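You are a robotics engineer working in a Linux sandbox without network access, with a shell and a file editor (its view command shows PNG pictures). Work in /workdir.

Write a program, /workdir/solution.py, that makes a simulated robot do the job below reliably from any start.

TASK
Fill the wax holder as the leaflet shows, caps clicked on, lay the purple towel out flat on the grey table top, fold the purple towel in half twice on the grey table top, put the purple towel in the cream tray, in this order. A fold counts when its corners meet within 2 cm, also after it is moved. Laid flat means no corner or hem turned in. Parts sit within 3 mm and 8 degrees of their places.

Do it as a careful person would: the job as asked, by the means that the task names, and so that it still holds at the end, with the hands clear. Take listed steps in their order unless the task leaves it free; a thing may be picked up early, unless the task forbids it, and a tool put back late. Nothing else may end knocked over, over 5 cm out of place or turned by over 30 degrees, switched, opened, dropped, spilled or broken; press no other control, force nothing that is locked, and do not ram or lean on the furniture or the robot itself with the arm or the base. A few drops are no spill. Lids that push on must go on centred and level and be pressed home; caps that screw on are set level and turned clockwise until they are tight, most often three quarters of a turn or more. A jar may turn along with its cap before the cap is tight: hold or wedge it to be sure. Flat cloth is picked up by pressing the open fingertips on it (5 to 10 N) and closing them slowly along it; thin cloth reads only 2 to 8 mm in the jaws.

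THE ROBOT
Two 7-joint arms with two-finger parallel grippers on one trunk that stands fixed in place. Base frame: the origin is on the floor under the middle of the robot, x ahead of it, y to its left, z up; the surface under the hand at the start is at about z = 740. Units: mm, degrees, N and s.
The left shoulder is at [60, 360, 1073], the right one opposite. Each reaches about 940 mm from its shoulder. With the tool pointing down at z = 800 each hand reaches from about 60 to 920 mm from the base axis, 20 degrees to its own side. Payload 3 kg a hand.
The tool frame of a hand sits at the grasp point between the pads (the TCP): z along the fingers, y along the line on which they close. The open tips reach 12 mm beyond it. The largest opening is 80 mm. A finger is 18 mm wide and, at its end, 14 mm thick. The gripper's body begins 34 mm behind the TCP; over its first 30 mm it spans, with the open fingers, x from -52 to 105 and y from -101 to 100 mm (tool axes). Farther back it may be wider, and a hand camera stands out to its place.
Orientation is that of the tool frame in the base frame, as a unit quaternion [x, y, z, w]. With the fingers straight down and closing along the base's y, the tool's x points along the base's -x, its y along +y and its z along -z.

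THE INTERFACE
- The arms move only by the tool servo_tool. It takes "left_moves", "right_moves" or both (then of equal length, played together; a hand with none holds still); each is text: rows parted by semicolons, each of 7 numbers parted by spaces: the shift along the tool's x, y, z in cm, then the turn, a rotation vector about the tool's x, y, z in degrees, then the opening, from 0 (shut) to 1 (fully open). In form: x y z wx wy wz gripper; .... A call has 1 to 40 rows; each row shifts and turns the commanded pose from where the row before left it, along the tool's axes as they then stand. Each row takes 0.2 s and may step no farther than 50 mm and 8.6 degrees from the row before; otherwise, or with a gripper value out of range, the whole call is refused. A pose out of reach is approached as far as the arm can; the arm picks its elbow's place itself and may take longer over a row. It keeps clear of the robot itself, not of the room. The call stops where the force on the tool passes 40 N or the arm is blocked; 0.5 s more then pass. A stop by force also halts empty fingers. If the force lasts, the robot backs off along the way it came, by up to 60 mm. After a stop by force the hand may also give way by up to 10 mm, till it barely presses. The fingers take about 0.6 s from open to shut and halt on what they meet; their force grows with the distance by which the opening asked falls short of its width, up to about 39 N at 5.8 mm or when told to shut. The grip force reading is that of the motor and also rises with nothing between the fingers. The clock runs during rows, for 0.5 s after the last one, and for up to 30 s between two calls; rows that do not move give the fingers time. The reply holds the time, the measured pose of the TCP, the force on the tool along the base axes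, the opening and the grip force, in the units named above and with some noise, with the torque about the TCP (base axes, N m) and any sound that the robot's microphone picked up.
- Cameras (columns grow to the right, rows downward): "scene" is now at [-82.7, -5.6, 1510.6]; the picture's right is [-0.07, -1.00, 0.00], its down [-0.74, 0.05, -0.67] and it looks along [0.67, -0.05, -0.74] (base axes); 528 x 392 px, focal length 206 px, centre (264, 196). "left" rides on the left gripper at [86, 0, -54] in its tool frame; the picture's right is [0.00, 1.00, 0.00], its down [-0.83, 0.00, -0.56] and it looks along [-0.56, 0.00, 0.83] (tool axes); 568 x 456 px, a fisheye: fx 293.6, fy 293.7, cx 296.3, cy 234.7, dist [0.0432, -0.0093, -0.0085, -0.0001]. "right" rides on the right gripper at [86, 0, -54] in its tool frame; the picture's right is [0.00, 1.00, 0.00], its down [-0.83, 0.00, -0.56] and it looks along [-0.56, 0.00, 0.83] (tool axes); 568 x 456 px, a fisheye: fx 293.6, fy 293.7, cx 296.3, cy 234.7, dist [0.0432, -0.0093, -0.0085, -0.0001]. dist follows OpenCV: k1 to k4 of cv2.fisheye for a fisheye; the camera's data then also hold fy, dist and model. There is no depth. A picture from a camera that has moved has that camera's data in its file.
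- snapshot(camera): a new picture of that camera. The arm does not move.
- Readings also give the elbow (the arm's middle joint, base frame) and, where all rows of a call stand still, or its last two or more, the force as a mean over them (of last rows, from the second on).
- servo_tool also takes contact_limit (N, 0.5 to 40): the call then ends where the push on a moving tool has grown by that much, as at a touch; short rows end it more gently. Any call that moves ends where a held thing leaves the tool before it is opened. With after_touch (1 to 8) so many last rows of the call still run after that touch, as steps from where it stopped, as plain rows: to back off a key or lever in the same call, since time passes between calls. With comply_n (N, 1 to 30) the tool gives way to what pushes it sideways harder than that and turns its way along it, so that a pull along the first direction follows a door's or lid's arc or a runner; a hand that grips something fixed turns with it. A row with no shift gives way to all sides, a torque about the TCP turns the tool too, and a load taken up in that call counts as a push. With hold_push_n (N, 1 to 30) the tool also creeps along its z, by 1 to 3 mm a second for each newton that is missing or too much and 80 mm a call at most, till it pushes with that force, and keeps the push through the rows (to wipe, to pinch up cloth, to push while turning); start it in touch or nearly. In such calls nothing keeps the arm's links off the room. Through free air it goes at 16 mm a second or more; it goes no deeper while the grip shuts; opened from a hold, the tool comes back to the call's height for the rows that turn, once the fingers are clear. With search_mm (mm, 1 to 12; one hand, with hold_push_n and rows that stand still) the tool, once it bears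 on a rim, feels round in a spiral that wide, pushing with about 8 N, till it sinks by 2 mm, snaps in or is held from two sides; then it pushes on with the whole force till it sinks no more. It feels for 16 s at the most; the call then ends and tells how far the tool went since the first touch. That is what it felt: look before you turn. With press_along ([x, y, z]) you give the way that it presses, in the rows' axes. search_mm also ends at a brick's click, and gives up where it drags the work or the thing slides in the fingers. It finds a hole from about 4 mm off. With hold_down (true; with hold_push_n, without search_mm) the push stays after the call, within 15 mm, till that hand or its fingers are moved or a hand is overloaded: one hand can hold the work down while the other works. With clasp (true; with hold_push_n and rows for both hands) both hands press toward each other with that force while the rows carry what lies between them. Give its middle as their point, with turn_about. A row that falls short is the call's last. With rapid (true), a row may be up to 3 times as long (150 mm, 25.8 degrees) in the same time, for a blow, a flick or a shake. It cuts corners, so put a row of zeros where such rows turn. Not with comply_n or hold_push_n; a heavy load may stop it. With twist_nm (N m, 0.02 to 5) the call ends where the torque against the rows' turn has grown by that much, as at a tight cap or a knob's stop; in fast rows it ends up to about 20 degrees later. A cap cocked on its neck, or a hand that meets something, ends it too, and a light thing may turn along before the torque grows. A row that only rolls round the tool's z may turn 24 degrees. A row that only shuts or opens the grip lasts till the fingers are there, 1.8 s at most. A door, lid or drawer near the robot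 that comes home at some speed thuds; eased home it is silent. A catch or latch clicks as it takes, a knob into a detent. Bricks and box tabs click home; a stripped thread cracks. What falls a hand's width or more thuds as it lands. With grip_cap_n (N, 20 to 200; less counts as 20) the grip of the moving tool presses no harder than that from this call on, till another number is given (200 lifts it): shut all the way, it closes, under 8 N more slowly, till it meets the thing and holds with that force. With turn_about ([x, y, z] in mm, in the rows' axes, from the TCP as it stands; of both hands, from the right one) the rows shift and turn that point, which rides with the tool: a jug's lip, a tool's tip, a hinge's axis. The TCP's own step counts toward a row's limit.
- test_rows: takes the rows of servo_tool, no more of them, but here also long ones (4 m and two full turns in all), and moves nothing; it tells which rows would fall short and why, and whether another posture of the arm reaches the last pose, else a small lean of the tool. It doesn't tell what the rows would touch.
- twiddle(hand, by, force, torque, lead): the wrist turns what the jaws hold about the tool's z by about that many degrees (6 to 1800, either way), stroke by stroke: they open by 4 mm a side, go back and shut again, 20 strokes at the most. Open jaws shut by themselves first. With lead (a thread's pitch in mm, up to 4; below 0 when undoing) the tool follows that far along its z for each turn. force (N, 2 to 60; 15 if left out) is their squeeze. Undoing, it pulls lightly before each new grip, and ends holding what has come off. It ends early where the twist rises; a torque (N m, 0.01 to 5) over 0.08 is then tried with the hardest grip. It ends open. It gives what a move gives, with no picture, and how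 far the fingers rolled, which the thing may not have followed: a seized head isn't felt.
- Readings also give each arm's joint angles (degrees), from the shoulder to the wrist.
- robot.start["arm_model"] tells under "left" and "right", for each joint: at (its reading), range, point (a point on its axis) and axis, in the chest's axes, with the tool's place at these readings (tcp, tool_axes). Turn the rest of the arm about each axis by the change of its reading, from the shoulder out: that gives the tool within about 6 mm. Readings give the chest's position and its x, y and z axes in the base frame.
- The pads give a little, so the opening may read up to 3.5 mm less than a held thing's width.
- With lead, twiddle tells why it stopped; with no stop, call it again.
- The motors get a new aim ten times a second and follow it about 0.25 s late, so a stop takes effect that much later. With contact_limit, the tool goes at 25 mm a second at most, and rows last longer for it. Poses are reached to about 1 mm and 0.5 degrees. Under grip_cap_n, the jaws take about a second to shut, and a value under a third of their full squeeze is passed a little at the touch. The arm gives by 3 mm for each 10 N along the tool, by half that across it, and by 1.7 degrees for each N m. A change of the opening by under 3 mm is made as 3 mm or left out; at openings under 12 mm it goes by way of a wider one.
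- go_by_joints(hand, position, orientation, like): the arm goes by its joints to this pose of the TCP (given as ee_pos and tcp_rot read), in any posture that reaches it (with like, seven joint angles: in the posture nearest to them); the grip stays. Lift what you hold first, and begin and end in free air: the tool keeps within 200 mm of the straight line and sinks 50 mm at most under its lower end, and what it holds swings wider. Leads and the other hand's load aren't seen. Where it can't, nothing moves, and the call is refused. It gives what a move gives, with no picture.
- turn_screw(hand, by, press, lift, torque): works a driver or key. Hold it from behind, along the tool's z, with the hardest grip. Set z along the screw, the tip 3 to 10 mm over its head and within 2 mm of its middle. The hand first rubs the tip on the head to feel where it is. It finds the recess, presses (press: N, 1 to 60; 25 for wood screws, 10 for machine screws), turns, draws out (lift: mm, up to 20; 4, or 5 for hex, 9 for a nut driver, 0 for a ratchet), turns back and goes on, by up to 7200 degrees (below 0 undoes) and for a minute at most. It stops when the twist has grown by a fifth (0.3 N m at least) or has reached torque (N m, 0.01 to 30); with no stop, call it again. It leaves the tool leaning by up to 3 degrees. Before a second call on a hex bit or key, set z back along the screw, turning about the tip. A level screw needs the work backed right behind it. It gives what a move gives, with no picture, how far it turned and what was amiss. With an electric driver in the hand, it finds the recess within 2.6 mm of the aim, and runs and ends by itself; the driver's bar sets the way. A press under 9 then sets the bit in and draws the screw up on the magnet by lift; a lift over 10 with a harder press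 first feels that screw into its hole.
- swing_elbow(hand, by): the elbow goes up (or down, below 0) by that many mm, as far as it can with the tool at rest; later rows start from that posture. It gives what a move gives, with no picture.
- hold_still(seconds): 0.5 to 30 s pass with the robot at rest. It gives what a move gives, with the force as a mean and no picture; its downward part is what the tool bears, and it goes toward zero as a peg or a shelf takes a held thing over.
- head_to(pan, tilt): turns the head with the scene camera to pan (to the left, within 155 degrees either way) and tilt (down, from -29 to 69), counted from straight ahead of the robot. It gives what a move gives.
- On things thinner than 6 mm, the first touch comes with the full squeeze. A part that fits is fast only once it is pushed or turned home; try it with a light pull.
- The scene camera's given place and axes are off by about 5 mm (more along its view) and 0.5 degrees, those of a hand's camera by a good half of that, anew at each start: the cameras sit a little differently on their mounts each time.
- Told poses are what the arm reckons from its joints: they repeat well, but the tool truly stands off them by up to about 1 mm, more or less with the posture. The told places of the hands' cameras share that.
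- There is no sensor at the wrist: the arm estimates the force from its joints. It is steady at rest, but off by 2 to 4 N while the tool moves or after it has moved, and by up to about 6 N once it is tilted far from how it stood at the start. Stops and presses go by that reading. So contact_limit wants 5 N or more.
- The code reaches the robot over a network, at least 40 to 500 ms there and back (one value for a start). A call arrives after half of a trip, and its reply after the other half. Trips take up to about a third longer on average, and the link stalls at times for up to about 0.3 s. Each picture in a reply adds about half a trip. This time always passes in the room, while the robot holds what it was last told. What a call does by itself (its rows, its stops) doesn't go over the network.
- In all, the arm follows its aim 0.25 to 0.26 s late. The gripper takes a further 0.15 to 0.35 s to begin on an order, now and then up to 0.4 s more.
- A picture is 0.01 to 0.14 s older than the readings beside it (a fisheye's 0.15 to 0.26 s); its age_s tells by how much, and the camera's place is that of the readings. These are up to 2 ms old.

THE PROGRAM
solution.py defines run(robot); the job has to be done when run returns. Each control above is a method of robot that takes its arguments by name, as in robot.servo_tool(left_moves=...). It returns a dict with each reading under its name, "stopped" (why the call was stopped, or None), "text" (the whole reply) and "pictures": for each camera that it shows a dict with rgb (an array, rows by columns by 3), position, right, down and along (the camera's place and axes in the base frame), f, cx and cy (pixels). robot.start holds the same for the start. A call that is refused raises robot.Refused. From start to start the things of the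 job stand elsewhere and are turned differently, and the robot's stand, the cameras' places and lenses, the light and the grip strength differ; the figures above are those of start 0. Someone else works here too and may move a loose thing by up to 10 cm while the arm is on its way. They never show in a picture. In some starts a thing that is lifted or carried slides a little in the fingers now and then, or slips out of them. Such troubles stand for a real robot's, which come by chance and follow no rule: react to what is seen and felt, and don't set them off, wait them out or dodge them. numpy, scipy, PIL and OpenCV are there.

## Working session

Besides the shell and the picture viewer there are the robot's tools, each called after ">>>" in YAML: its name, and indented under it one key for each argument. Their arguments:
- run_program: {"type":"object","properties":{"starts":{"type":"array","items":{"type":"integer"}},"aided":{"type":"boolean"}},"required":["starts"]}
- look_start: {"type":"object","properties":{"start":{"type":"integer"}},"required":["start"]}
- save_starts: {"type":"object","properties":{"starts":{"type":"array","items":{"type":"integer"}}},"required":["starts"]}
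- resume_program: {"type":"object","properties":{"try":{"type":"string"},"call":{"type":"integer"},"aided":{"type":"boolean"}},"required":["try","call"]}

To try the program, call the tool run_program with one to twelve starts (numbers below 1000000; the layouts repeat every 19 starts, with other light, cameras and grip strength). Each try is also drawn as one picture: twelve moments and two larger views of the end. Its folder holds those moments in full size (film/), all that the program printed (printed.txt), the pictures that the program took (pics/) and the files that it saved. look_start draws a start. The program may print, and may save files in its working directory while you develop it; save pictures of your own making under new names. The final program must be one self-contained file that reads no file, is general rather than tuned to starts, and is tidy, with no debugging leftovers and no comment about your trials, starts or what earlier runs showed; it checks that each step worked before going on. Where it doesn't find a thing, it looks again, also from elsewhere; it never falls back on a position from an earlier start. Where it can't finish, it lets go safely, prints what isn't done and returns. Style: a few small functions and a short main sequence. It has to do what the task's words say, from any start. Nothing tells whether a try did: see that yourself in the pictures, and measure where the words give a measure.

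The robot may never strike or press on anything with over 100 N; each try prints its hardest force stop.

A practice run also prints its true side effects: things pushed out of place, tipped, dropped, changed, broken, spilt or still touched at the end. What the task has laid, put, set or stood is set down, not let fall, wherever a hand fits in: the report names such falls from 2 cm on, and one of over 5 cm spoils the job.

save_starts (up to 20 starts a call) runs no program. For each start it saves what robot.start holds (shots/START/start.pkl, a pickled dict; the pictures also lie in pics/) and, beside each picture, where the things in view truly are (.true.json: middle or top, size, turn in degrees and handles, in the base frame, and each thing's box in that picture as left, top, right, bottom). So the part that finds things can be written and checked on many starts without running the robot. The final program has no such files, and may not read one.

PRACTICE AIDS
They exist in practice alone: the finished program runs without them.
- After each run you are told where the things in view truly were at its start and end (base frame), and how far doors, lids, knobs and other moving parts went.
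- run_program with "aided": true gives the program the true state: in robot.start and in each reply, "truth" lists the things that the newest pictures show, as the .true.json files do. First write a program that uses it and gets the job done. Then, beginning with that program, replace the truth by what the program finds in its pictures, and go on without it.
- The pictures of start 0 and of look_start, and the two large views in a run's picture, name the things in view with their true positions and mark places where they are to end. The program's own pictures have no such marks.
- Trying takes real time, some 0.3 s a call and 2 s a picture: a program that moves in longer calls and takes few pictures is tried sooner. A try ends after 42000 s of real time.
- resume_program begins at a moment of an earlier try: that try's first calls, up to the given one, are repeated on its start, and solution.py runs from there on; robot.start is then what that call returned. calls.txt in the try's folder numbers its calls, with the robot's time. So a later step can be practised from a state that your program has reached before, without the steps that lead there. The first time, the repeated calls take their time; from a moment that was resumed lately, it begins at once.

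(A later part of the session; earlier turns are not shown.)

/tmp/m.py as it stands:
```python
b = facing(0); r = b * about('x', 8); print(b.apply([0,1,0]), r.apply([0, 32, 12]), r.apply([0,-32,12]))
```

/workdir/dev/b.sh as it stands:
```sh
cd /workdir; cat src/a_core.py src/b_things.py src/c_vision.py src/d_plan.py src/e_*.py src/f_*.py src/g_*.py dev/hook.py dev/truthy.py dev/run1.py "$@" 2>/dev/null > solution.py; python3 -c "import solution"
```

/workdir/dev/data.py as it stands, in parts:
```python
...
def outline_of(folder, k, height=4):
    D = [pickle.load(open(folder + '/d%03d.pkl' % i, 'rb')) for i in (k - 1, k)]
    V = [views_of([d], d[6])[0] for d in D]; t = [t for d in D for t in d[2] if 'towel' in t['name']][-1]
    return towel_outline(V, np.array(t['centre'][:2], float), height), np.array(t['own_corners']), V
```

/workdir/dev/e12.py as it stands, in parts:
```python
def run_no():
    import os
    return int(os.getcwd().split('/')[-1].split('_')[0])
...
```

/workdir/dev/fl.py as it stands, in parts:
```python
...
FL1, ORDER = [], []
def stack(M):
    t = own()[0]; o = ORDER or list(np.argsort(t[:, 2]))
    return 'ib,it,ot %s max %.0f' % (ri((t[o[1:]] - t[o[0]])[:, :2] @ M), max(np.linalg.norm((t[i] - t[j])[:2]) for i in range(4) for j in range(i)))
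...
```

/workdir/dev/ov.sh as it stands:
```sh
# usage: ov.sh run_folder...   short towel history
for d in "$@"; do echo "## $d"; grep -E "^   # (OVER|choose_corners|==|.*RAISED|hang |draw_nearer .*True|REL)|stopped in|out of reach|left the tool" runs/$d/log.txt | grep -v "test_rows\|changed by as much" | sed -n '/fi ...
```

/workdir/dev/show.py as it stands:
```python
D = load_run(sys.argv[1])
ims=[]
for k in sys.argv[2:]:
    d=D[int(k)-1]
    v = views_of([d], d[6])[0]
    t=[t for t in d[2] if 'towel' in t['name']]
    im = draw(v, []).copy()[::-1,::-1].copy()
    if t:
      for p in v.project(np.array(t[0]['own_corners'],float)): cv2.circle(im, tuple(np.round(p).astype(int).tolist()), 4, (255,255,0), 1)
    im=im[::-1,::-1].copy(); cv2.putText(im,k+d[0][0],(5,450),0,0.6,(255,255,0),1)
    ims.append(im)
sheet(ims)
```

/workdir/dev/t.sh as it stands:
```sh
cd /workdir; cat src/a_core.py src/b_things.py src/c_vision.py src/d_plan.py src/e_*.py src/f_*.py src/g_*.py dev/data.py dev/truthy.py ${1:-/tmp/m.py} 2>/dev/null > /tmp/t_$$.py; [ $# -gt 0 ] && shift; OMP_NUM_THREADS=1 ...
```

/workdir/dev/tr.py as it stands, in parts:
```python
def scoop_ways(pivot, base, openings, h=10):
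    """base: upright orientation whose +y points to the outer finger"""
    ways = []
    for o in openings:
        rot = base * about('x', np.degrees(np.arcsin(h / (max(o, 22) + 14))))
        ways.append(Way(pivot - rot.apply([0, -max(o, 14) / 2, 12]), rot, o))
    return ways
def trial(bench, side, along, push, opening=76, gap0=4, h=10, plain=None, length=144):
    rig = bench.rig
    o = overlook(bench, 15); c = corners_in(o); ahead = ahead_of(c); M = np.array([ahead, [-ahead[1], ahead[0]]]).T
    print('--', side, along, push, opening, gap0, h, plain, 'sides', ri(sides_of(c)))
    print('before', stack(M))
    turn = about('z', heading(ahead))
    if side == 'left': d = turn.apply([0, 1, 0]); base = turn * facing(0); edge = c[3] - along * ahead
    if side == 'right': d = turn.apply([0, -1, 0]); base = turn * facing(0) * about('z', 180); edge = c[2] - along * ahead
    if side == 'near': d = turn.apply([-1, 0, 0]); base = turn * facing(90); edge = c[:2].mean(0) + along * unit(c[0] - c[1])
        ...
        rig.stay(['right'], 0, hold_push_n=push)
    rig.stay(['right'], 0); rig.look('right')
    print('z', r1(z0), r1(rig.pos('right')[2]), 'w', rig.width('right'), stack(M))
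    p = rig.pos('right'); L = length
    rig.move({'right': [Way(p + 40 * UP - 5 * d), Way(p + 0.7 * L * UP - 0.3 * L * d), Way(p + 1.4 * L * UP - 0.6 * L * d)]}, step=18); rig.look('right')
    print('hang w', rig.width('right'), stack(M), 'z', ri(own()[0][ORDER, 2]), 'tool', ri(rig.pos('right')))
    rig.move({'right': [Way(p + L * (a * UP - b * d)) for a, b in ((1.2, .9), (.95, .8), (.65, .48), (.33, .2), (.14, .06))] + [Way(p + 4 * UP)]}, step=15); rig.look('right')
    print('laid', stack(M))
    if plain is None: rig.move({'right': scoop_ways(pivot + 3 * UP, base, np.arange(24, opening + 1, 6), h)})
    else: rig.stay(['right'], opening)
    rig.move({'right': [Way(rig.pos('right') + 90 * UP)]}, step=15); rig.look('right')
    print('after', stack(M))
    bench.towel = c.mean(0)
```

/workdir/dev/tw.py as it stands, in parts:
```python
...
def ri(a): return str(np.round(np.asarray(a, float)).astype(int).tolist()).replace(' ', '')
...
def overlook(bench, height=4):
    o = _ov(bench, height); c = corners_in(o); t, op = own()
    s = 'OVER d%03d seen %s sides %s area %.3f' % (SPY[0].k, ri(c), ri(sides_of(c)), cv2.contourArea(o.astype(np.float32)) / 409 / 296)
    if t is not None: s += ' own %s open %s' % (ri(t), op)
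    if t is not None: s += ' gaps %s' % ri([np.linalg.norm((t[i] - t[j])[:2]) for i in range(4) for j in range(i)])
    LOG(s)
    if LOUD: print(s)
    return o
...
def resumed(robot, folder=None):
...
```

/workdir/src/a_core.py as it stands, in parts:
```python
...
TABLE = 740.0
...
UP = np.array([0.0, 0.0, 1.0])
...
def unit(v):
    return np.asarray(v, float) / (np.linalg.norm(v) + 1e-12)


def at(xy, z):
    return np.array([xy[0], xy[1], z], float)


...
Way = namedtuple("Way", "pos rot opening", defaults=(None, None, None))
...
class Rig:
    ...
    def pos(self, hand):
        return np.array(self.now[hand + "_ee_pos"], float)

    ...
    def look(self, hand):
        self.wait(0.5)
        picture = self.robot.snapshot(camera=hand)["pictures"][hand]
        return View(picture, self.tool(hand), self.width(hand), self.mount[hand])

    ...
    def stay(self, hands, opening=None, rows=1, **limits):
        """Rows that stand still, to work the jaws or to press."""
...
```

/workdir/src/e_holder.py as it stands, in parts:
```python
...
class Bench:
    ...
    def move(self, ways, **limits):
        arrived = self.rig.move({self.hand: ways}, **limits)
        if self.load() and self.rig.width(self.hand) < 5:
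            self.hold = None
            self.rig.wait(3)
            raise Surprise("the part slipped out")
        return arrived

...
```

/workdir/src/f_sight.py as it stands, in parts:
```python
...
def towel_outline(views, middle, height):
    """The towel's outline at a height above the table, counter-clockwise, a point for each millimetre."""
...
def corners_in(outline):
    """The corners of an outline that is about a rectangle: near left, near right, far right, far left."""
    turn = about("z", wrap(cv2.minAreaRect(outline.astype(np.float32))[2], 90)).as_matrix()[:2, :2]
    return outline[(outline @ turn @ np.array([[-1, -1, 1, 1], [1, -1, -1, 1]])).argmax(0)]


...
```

View /workdir/dev/a.png

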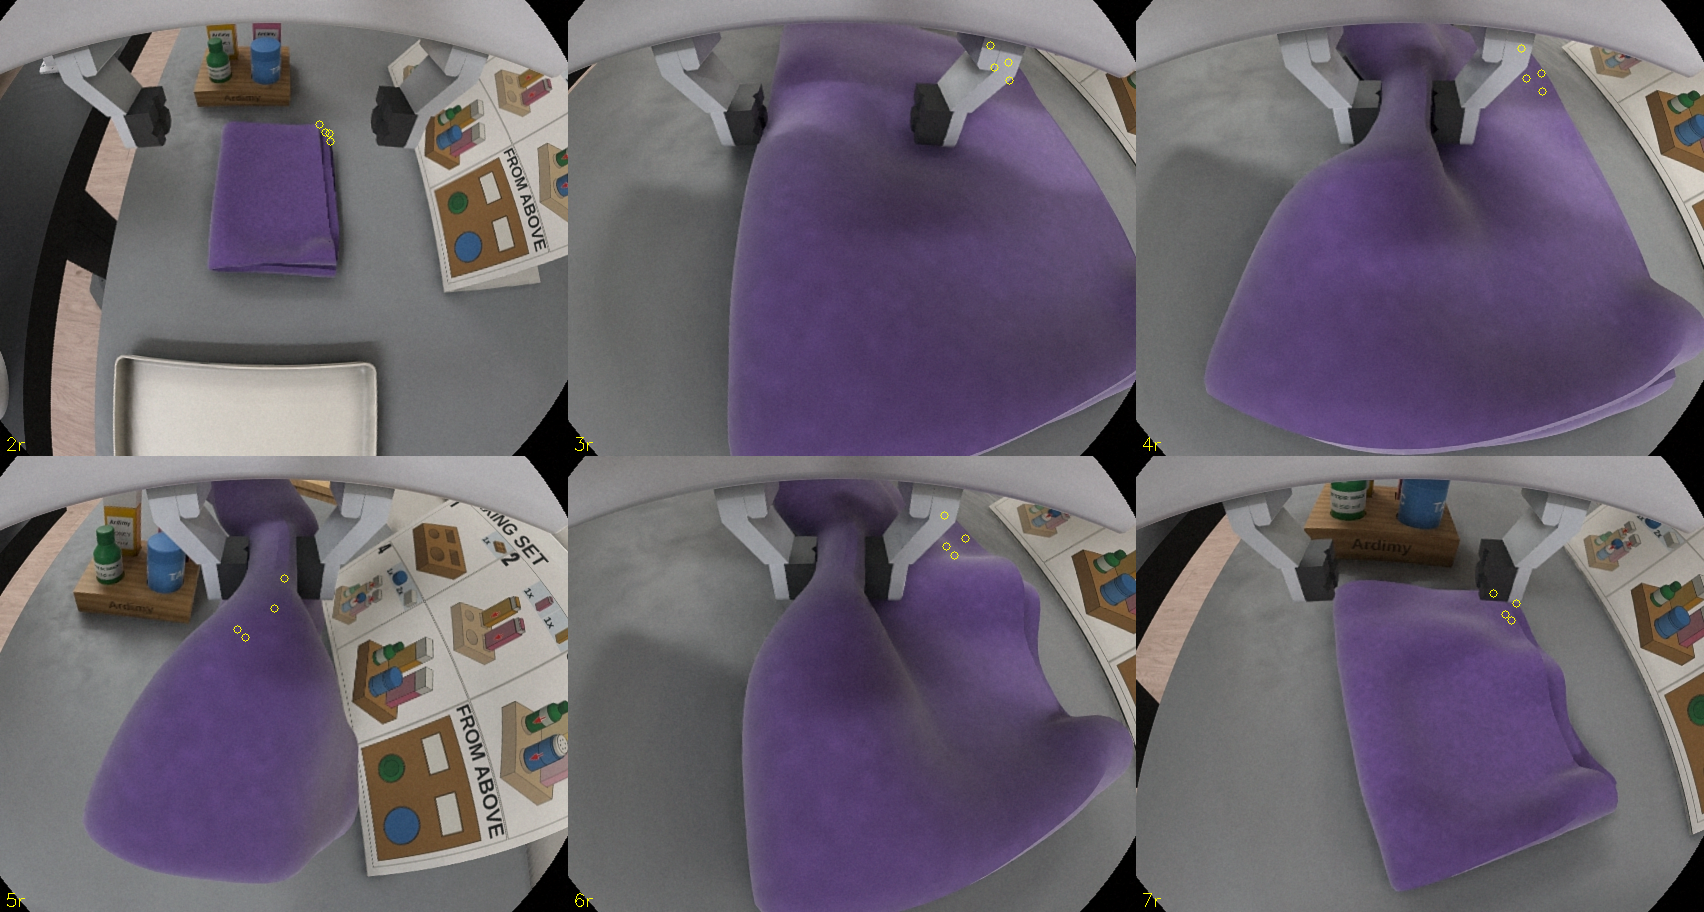

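```bash
cd /workdir && python3 - <<'EOF'
s=open('dev/tr.py').read()
s=s.replace("plain=None, length=144):","plain=None, length=144, drag=None):")
s=s.replace("""    if plain is None: rig.move({'right': scoop_ways(pivot + 3 * UP""","""    if drag:
        force, extra, h2 = drag
        outer = at(pivot + 20 * d, TABLE + 13)
        ways = [scoop_ways(outer - max(o, 20) * d, base, [o], h2)[0] for o in [0, *np.arange(24, opening + 1, 4)]]
        rig.move({'right': ways[:1]}, turn=4); rig.stay(['right'], rows=3, hold_push_n=force)
        dz = (rig.pos('right') - ways[0].pos)[2]; print('dz', dz)
        ways = [w._replace(pos=w.pos + dz * UP) for w in ways[1:]]
        rig.move({'right': ways + [Way(ways[-1].pos - extra * d)]}, step=4, hold_push_n=force); rig.look('right')
        print('dragged', stack(M), rig.pos('right')[2])
    elif plain is None: rig.move({'right': scoop_ways(pivot + 3 * UP""")
open('dev/tr.py','w').write(s)
EOF
cat > dev/x8.py <<'EOF'
def run(robot):
    bench = resumed(robot, '049_start183'); bench.towel = np.array([495, -60.]); ORDER[:] = [3, 0, 1, 2]
    if run_no() % 2:
        trial(bench, 'left', 45, 8, 60, length=200, drag=(5, 8, 4))
        trial(bench, 'left', 45, 8, 60, length=200, drag=(5, 8, 4))
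    else:
        trial(bench, 'left', 45, 8, 76, length=200, drag=(5, 8, 4))
        trial(bench, 'left', 45, 8, 76, length=200, drag=(5, 8, 4))
    overlook(bench, 15)
EOF
sh dev/b.sh dev/tw.py dev/fl.py dev/tr.py dev/x8.py
```

```text
(no output)
```

>>> resume_program:
  try: "055_start183"
  call: 520
  aided: true

```text
start 183: the program ran to its end; ended at 1116 s after 63 calls; force stops 0; side effects: none; picture: runs/063_start183/film.png
truly, at the start (base frame, mm): wooden holder middle [448.0, 165.0, 757.0], turned -1.0 degrees; yellow wax cartridge middle [567.0, 313.0, 800.0], turned -175.0 degrees; pink wax cartridge middle [760.0, 365.0, 800.0], turned -33.0 degrees; green oil bottle middle [639.0, 441.0, 788.0], turned -133.0 degrees; blue talc shaker middle [692.0, 276.0, 780.0], turned -173.0 degrees; cartridge cap middle [809.0, 297.0, 753.0], turned 166.0 degrees; cartridge cap middle [625.0, 125.0, 753.0], turned -76.0 degrees; talc cap middle [446.0, 298.0, 748.0], turned 98.0 degrees; purple towel middle [500.0, -66.0, 769.0], its own corners [[436.0, -130.0, 743.0], [536.0, -70.0, 744.0], [603.0, 44.0, 754.0], [366.0, -45.0, 743.0]], 27% lying open; grey table top top [660.0, -50.0, 740.0], turned -90.0 degrees; cream tray inside top [465.0, -385.0, 744.0], turned -90.0 degrees; waxing leaflet middle [808.0, 13.0, 873.0], turned -91.0 degrees; cream tray middle [465.0, -385.0, 754.0], turned -90.0 degrees
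truly, at the end (base frame, mm): wooden holder middle [448.0, 165.0, 757.0], turned -1.0 degrees; yellow wax cartridge middle [413.0, 198.0, 806.0], turned 179.0 degrees; pink wax cartridge middle [485.0, 197.0, 806.0], turned 179.0 degrees; green oil bottle middle [411.0, 138.0, 794.0], turned 175.0 degrees; blue talc shaker middle [484.0, 137.0, 786.0], turned -108.0 degrees; cartridge cap middle [413.0, 198.0, 859.0], turned 179.0 degrees; cartridge cap middle [485.0, 197.0, 859.0], turned 179.0 degrees; talc cap middle [484.0, 137.0, 825.0], turned 123.0 degrees; purple towel middle [471.0, -146.0, 757.0], its own corners [[571.0, -85.0, 743.0], [565.0, -65.0, 743.0], [560.0, -51.0, 744.0], [449.0, -118.0, 743.0]], 25% lying open; grey table top top [660.0, -50.0, 740.0], turned -90.0 degrees; cream tray inside top [465.0, -385.0, 744.0], turned -90.0 degrees; cream tray middle [465.0, -385.0, 754.0], turned -90.0 degrees; waxing leaflet middle [808.0, 13.0, 873.0], turned -91.0 degrees
-- left 45 8 60 4 10 None sides [207,139,203,143]
before ib,it,ot [[6,-16],[3,-10],[-11,0]] max 23
z 4.5 763.3 w 13.0 ib,it,ot [[-3,-22],[-6,-14],[-15,-19]] max 24
hang w 11.8 ib,it,ot [[57,-43],[60,-46],[48,-48]] max 76 z [856,1023,1027,1027] tool [513,-130,1039]
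laid ib,it,ot [[84,69],[87,64],[75,64]] max 109
dz 1.7520818977789077
dragged ib,it,ot [[99,49],[97,65],[86,71]] max 117 761.1
after ib,it,ot [[104,52],[101,70],[87,78]] max 123
-- left 45 8 60 4 10 None sides [204,149,170,104]
before ib,it,ot [[97,65],[92,82],[77,89]] max 123
z 4.4 763.5 w 13.9 ib,it,ot [[96,39],[82,51],[73,54]] max 104
hang w 13.9 ib,it,ot [[87,-57],[77,-49],[69,-45]] max 104 z [857,1018,1011,1012] tool [497,-185,1040]
laid ib,it,ot [[109,51],[98,61],[91,63]] max 120
dz 1.7520818977789077
dragged ib,it,ot [[112,54],[101,71],[94,84]] max 126 762.4
after ib,it,ot [[114,55],[104,73],[97,86]] max 130
```

>>> resume_program:
  try: "055_start183"
  call: 520
  aided: true

```text
start 183: the program ran to its end; ended at 1121 s after 63 calls; force stops 0; side effects: none; picture: runs/064_start183/film.png
truly, at the start (base frame, mm): wooden holder middle [448.0, 165.0, 757.0], turned -1.0 degrees; yellow wax cartridge middle [567.0, 313.0, 800.0], turned -175.0 degrees; pink wax cartridge middle [760.0, 365.0, 800.0], turned -33.0 degrees; green oil bottle middle [639.0, 441.0, 788.0], turned -133.0 degrees; blue talc shaker middle [692.0, 276.0, 780.0], turned -173.0 degrees; cartridge cap middle [809.0, 297.0, 753.0], turned 166.0 degrees; cartridge cap middle [625.0, 125.0, 753.0], turned -76.0 degrees; talc cap middle [446.0, 298.0, 748.0], turned 98.0 degrees; purple towel middle [500.0, -66.0, 769.0], its own corners [[436.0, -130.0, 743.0], [536.0, -70.0, 744.0], [603.0, 44.0, 754.0], [366.0, -45.0, 743.0]], 27% lying open; grey table top top [660.0, -50.0, 740.0], turned -90.0 degrees; cream tray inside top [465.0, -385.0, 744.0], turned -90.0 degrees; waxing leaflet middle [808.0, 13.0, 873.0], turned -91.0 degrees; cream tray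 middle [465.0, -385.0, 754.0], turned -90.0 degrees
truly, at the end (base frame, mm): wooden holder middle [448.0, 165.0, 757.0], turned -1.0 degrees; yellow wax cartridge middle [413.0, 198.0, 806.0], turned 179.0 degrees; pink wax cartridge middle [485.0, 197.0, 806.0], turned 179.0 degrees; green oil bottle middle [411.0, 138.0, 794.0], turned 175.0 degrees; blue talc shaker middle [484.0, 137.0, 786.0], turned -108.0 degrees; cartridge cap middle [413.0, 198.0, 859.0], turned 179.0 degrees; cartridge cap middle [485.0, 197.0, 859.0], turned 179.0 degrees; talc cap middle [484.0, 137.0, 825.0], turned 123.0 degrees; purple towel middle [481.0, -173.0, 754.0], its own corners [[564.0, -113.0, 748.0], [564.0, -97.0, 752.0], [551.0, -84.0, 748.0], [559.0, -95.0, 743.0]], 25% lying open; grey table top top [660.0, -50.0, 740.0], turned -90.0 degrees; cream tray inside top [465.0, -385.0, 744.0], turned -90.0 degrees; cream tray middle [465.0, -385.0, 754.0], turned -90.0 degrees; waxing leaflet middle [808.0, 13.0, 873.0], turned -91.0 degrees
-- left 45 8 76 4 10 None sides [207,140,203,143]
before ib,it,ot [[6,-16],[3,-10],[-11,0]] max 23
z 5.5 763.6 w 19.8 ib,it,ot [[4,-9],[-1,-4],[-12,-9]] max 15
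hang w 18.9 ib,it,ot [[3,-4],[-2,1],[-13,-3]] max 16 z [1006,1034,1034,1025] tool [513,-146,1040]
laid ib,it,ot [[9,-10],[2,-4],[-9,-7]] max 17
dz 7.052081897778976
dragged ib,it,ot [[6,-20],[2,-7],[-12,0]] max 27 764.4
after ib,it,ot [[6,-18],[3,-3],[-10,4]] max 27
-- left 45 8 76 4 10 None sides [206,133,188,143]
before ib,it,ot [[9,-16],[4,-2],[-11,2]] max 27
z 5.9 763.4 w 17.4 ib,it,ot [[8,-1],[6,0],[-13,0]] max 21
hang w 17.1 ib,it,ot [[13,-1],[8,3],[-5,-2]] max 17 z [996,1036,1027,1022] tool [487,-204,1042]
laid ib,it,ot [[23,0],[18,7],[6,0]] max 23
dz 4.952081897778953
dragged ib,it,ot [[9,-17],[6,-2],[-8,5]] max 28 767.8
after ib,it,ot [[9,-16],[5,-1],[-10,9]] max 32
```

```bash
cd /workdir && grep -h "^F1\|^F2\|^TRAY" runs/05[0-7]*/printed.txt; for d in 055_start183 057_start195; do echo $d; grep -E "# (OVER|  hem|REL|F1|F2|TRAY|==)" runs/$d/log.txt | tail -28 | cut -c1-260; done; nproc; free -g
```

```text
F1 w[4.3, 4.6] | l L381 seen[1,-7] end[-35,-47] moved[0,1] err[10,-17] | r L380 seen[-3,1] end[-39,21] moved[0,0] err[3,-9]
F2 w[6.6, 8.5] pre far[8,2] near[16,9] | L245 seen[9,-6] mid[8,-2] end[-41,-38] moved[1,0] | ib,it,ot [[9,3],[23,-2],[8,-2]] max 23
TRAY ib,it,ot [[128,104],[142,103],[130,101]] max 175
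055_start183
   # OVER d002 seen [[318,94],[291,-190],[640,-246],[673,44]] sides [285,353,291,359] area 0.908 own [[641,-248,743],[675,45,743],[320,98,743],[350,-178,751]] open 0.9 gaps [295,472,359,299,394,278]
   # REL d002 [('[563,-16,758]', 80.0), ('[563,-186,757]', 80.0)]
   # OVER d004 seen [[318,94],[289,-187],[603,-249],[639,41]] sides [283,320,291,326] area 0.824 own [[604,-249,743],[641,44,743],[320,98,743],[350,-178,751]] open 0.82 gaps [295,448,326,264,366,278]
   # REL d006 [('[335,64,770]', 4.3), ('[335,-183,769]', 4.3)]
   # OVER d008 seen [[279,86],[283,-204],[700,-201],[700,93]] sides [290,417,294,421] area 1.034 own [[284,-206,747],[286,88,753],[699,95,746],[698,-203,750]] open 1.0 gaps [294,513,413,414,504,298]
   # == lay_flat ok call 48 t906
   #   hem [[279,86],[283,-204]] own [[284,-206,747],[286,88,753],[699,95,746],[698,-203,750]]
   #   hem [[638,92],[638,-202]] own [[284,-206,747],[286,88,753],[699,95,746],[698,-203,750]]
   #   hem [[627,63],[604,-228]] own [[466,-209,881],[468,85,878],[628,65,746],[601,-231,750]]
   # REL d012 [('[591,22,772]', 2.8), ('[567,-208,772]', 3.1)]
   # OVER d014 seen [[422,75],[401,-217],[606,-228],[624,61]] sides [292,205,289,202] area 0.512 own [[595,-239,747],[621,53,751],[628,65,746],[609,-230,749]] open 0.53 gaps [293,306,14,17,283,296]
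   # == fold ok call 72 t945
   # REL d014 [('[465,-59,760]', 80.0)]
   # OVER d016 seen [[327,37],[323,-165],[612,-156],[607,48]] sides [202,289,204,280] area 0.490 own [[620,35,747],[330,33,750],[323,44,744],[610,49,749]] open 0.5 gaps [290,297,13,17,280,287]
   # == spin ok call 83 t972
   #   hem [[327,37],[323,-165]] own [[620,35,747],[330,33,750],[323,44,744],[610,49,749]]
   #   hem [[577,47],[582,-157]] own [[620,35,747],[330,33,750],[323,44,744],[610,49,749]]
   #   hem [[570,38],[569,-168]] own [[577,23,749],[439,35,870],[431,47,855],[572,39,750]]
   # REL d020 [('[519,12,788]', 10.8), ('[516,-137,787]', 10.2)]
   # OVER d022 seen [[429,44],[427,-161],[564,-171],[559,43]] sides [205,136,214,130] area 0.259 own [[577,23,749],[574,29,759],[561,40,765],[572,39,749]] open 0.27 gaps [7,23,17,17,10,11]
   # == fold ok call 107 t1007
   # REL d025 [('[406,-351,780]', 7.8)]
   # == put_in_tray ok call 134 t1074
057_start195
   # OVER d073 seen [[366,101],[366,-148],[795,-83],[782,112]] sides [249,434,195,416] area 0.799 own [[760,-19,757],[781,115,743],[365,104,745],[368,-130,767]] open 0.8 gaps [136,414,416,407,480,234]
   # REL d075 [('[406,122,769]', 4.3), ('[406,-158,768]', 4.3)]
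   # OVER d077 seen [[376,147],[365,-174],[606,-202],[647,96]] sides [321,243,301,276] area 0.670 own [[573,150,743],[375,149,743],[362,-174,743],[603,-205,743]] open 0.68 gaps [198,387,323,356,421,243]
   # REL d079 [('[406,105,768]', 4.3), ('[405,-141,769]', 4.3)]
   # OVER d081 seen [[367,126],[370,-162],[775,-160],[783,130]] sides [289,406,290,415] area 1.009 own [[775,-162,743],[781,132,743],[366,130,743],[368,-163,745]] open 1.0 gaps [294,503,415,407,508,293]
   # == lay_flat ok call 480 t876
   #   hem [[367,126],[370,-162]] own [[775,-162,743],[781,132,743],[366,130,743],[368,-163,745]]
   #   hem [[746,129],[739,-160]] own [[775,-162,743],[781,132,743],[366,130,743],[368,-163,745]]
   #   hem [[728,129],[726,-156]] own [[729,-157,743],[727,136,743],[569,124,865],[557,-161,861]]
   # REL d085 [('[692,88,772]', 4.3), ('[690,-136,772]', 4.6)]
   # OVER d087 seen [[528,128],[530,-164],[735,-164],[737,118]] sides [292,205,282,209] area 0.502 own [[729,-157,743],[727,137,743],[737,120,753],[732,-166,764]] open 0.51 gaps [294,277,20,9,303,286]
   # F1 w[4.3, 4.6] | l L381 seen[1,-7] end[-35,-47] moved[0,1] err[10,-17] | r L380 seen[-3,1] end[-39,21] moved[0,0] err[3,-9]
   # == fold ok call 504 t909
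   # REL d087 [('[536,-16,760]', 80.0)]
   # OVER d089 seen [[393,73],[396,-132],[683,-105],[676,90]] sides [206,287,195,284] area 0.484 own [[665,92,743],[377,68,743],[393,77,753],[673,94,764]] open 0.51 gaps [289,272,18,8,297,281]
   # == spin ok call 515 t935
   #   hem [[393,73],[396,-132]] own [[665,92,743],[377,68,743],[393,77,753],[673,94,764]]
   # OVER d093 seen [[383,61],[396,-132],[683,-105],[676,90]] sides [194,288,195,294] area 0.485 own [[665,92,743],[377,68,743],[393,77,753],[673,94,764]] open 0.51 gaps [289,272,18,8,297,281]
   #   hem [[383,61],[396,-132]] own [[665,92,743],[377,68,743],[393,77,753],[673,94,764]]
   #   hem [[646,87],[653,-108]] own [[665,92,743],[377,68,743],[393,77,753],[673,94,764]]
   #   hem [[628,70],[626,-130]] own [[619,77,743],[495,77,852],[505,83,886],[627,75,764]]
   # REL d097 [('[578,39,788]', 6.5), ('[570,-102,789]', 8.2)]
   # OVER d099 seen [[488,74],[493,-128],[627,-131],[640,67]] sides [202,134,199,152] area 0.258 own [[620,77,743],[628,75,772],[643,75,753],[629,80,748]] open 0.27 gaps [8,23,15,9,5,15]
   # F2 w[6.6, 8.5] pre far[8,2] near[16,9] | L245 seen[9,-6] mid[8,-2] end[-41,-38] moved[1,0] | ib,it,ot [[9,3],[23,-2],[8,-2]] max 23
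   # == fold ok call 549 t977
   # REL d102 [('[458,-478,778]', 8.2)]
   # TRAY ib,it,ot [[128,104],[142,103],[130,101]] max 175
   # == put_in_tray ok call 576 t1043
2
               total        used        free      shared  buff/cache   available
Mem:               3           0           3           0           0           3
Swap:              0           0           0
```

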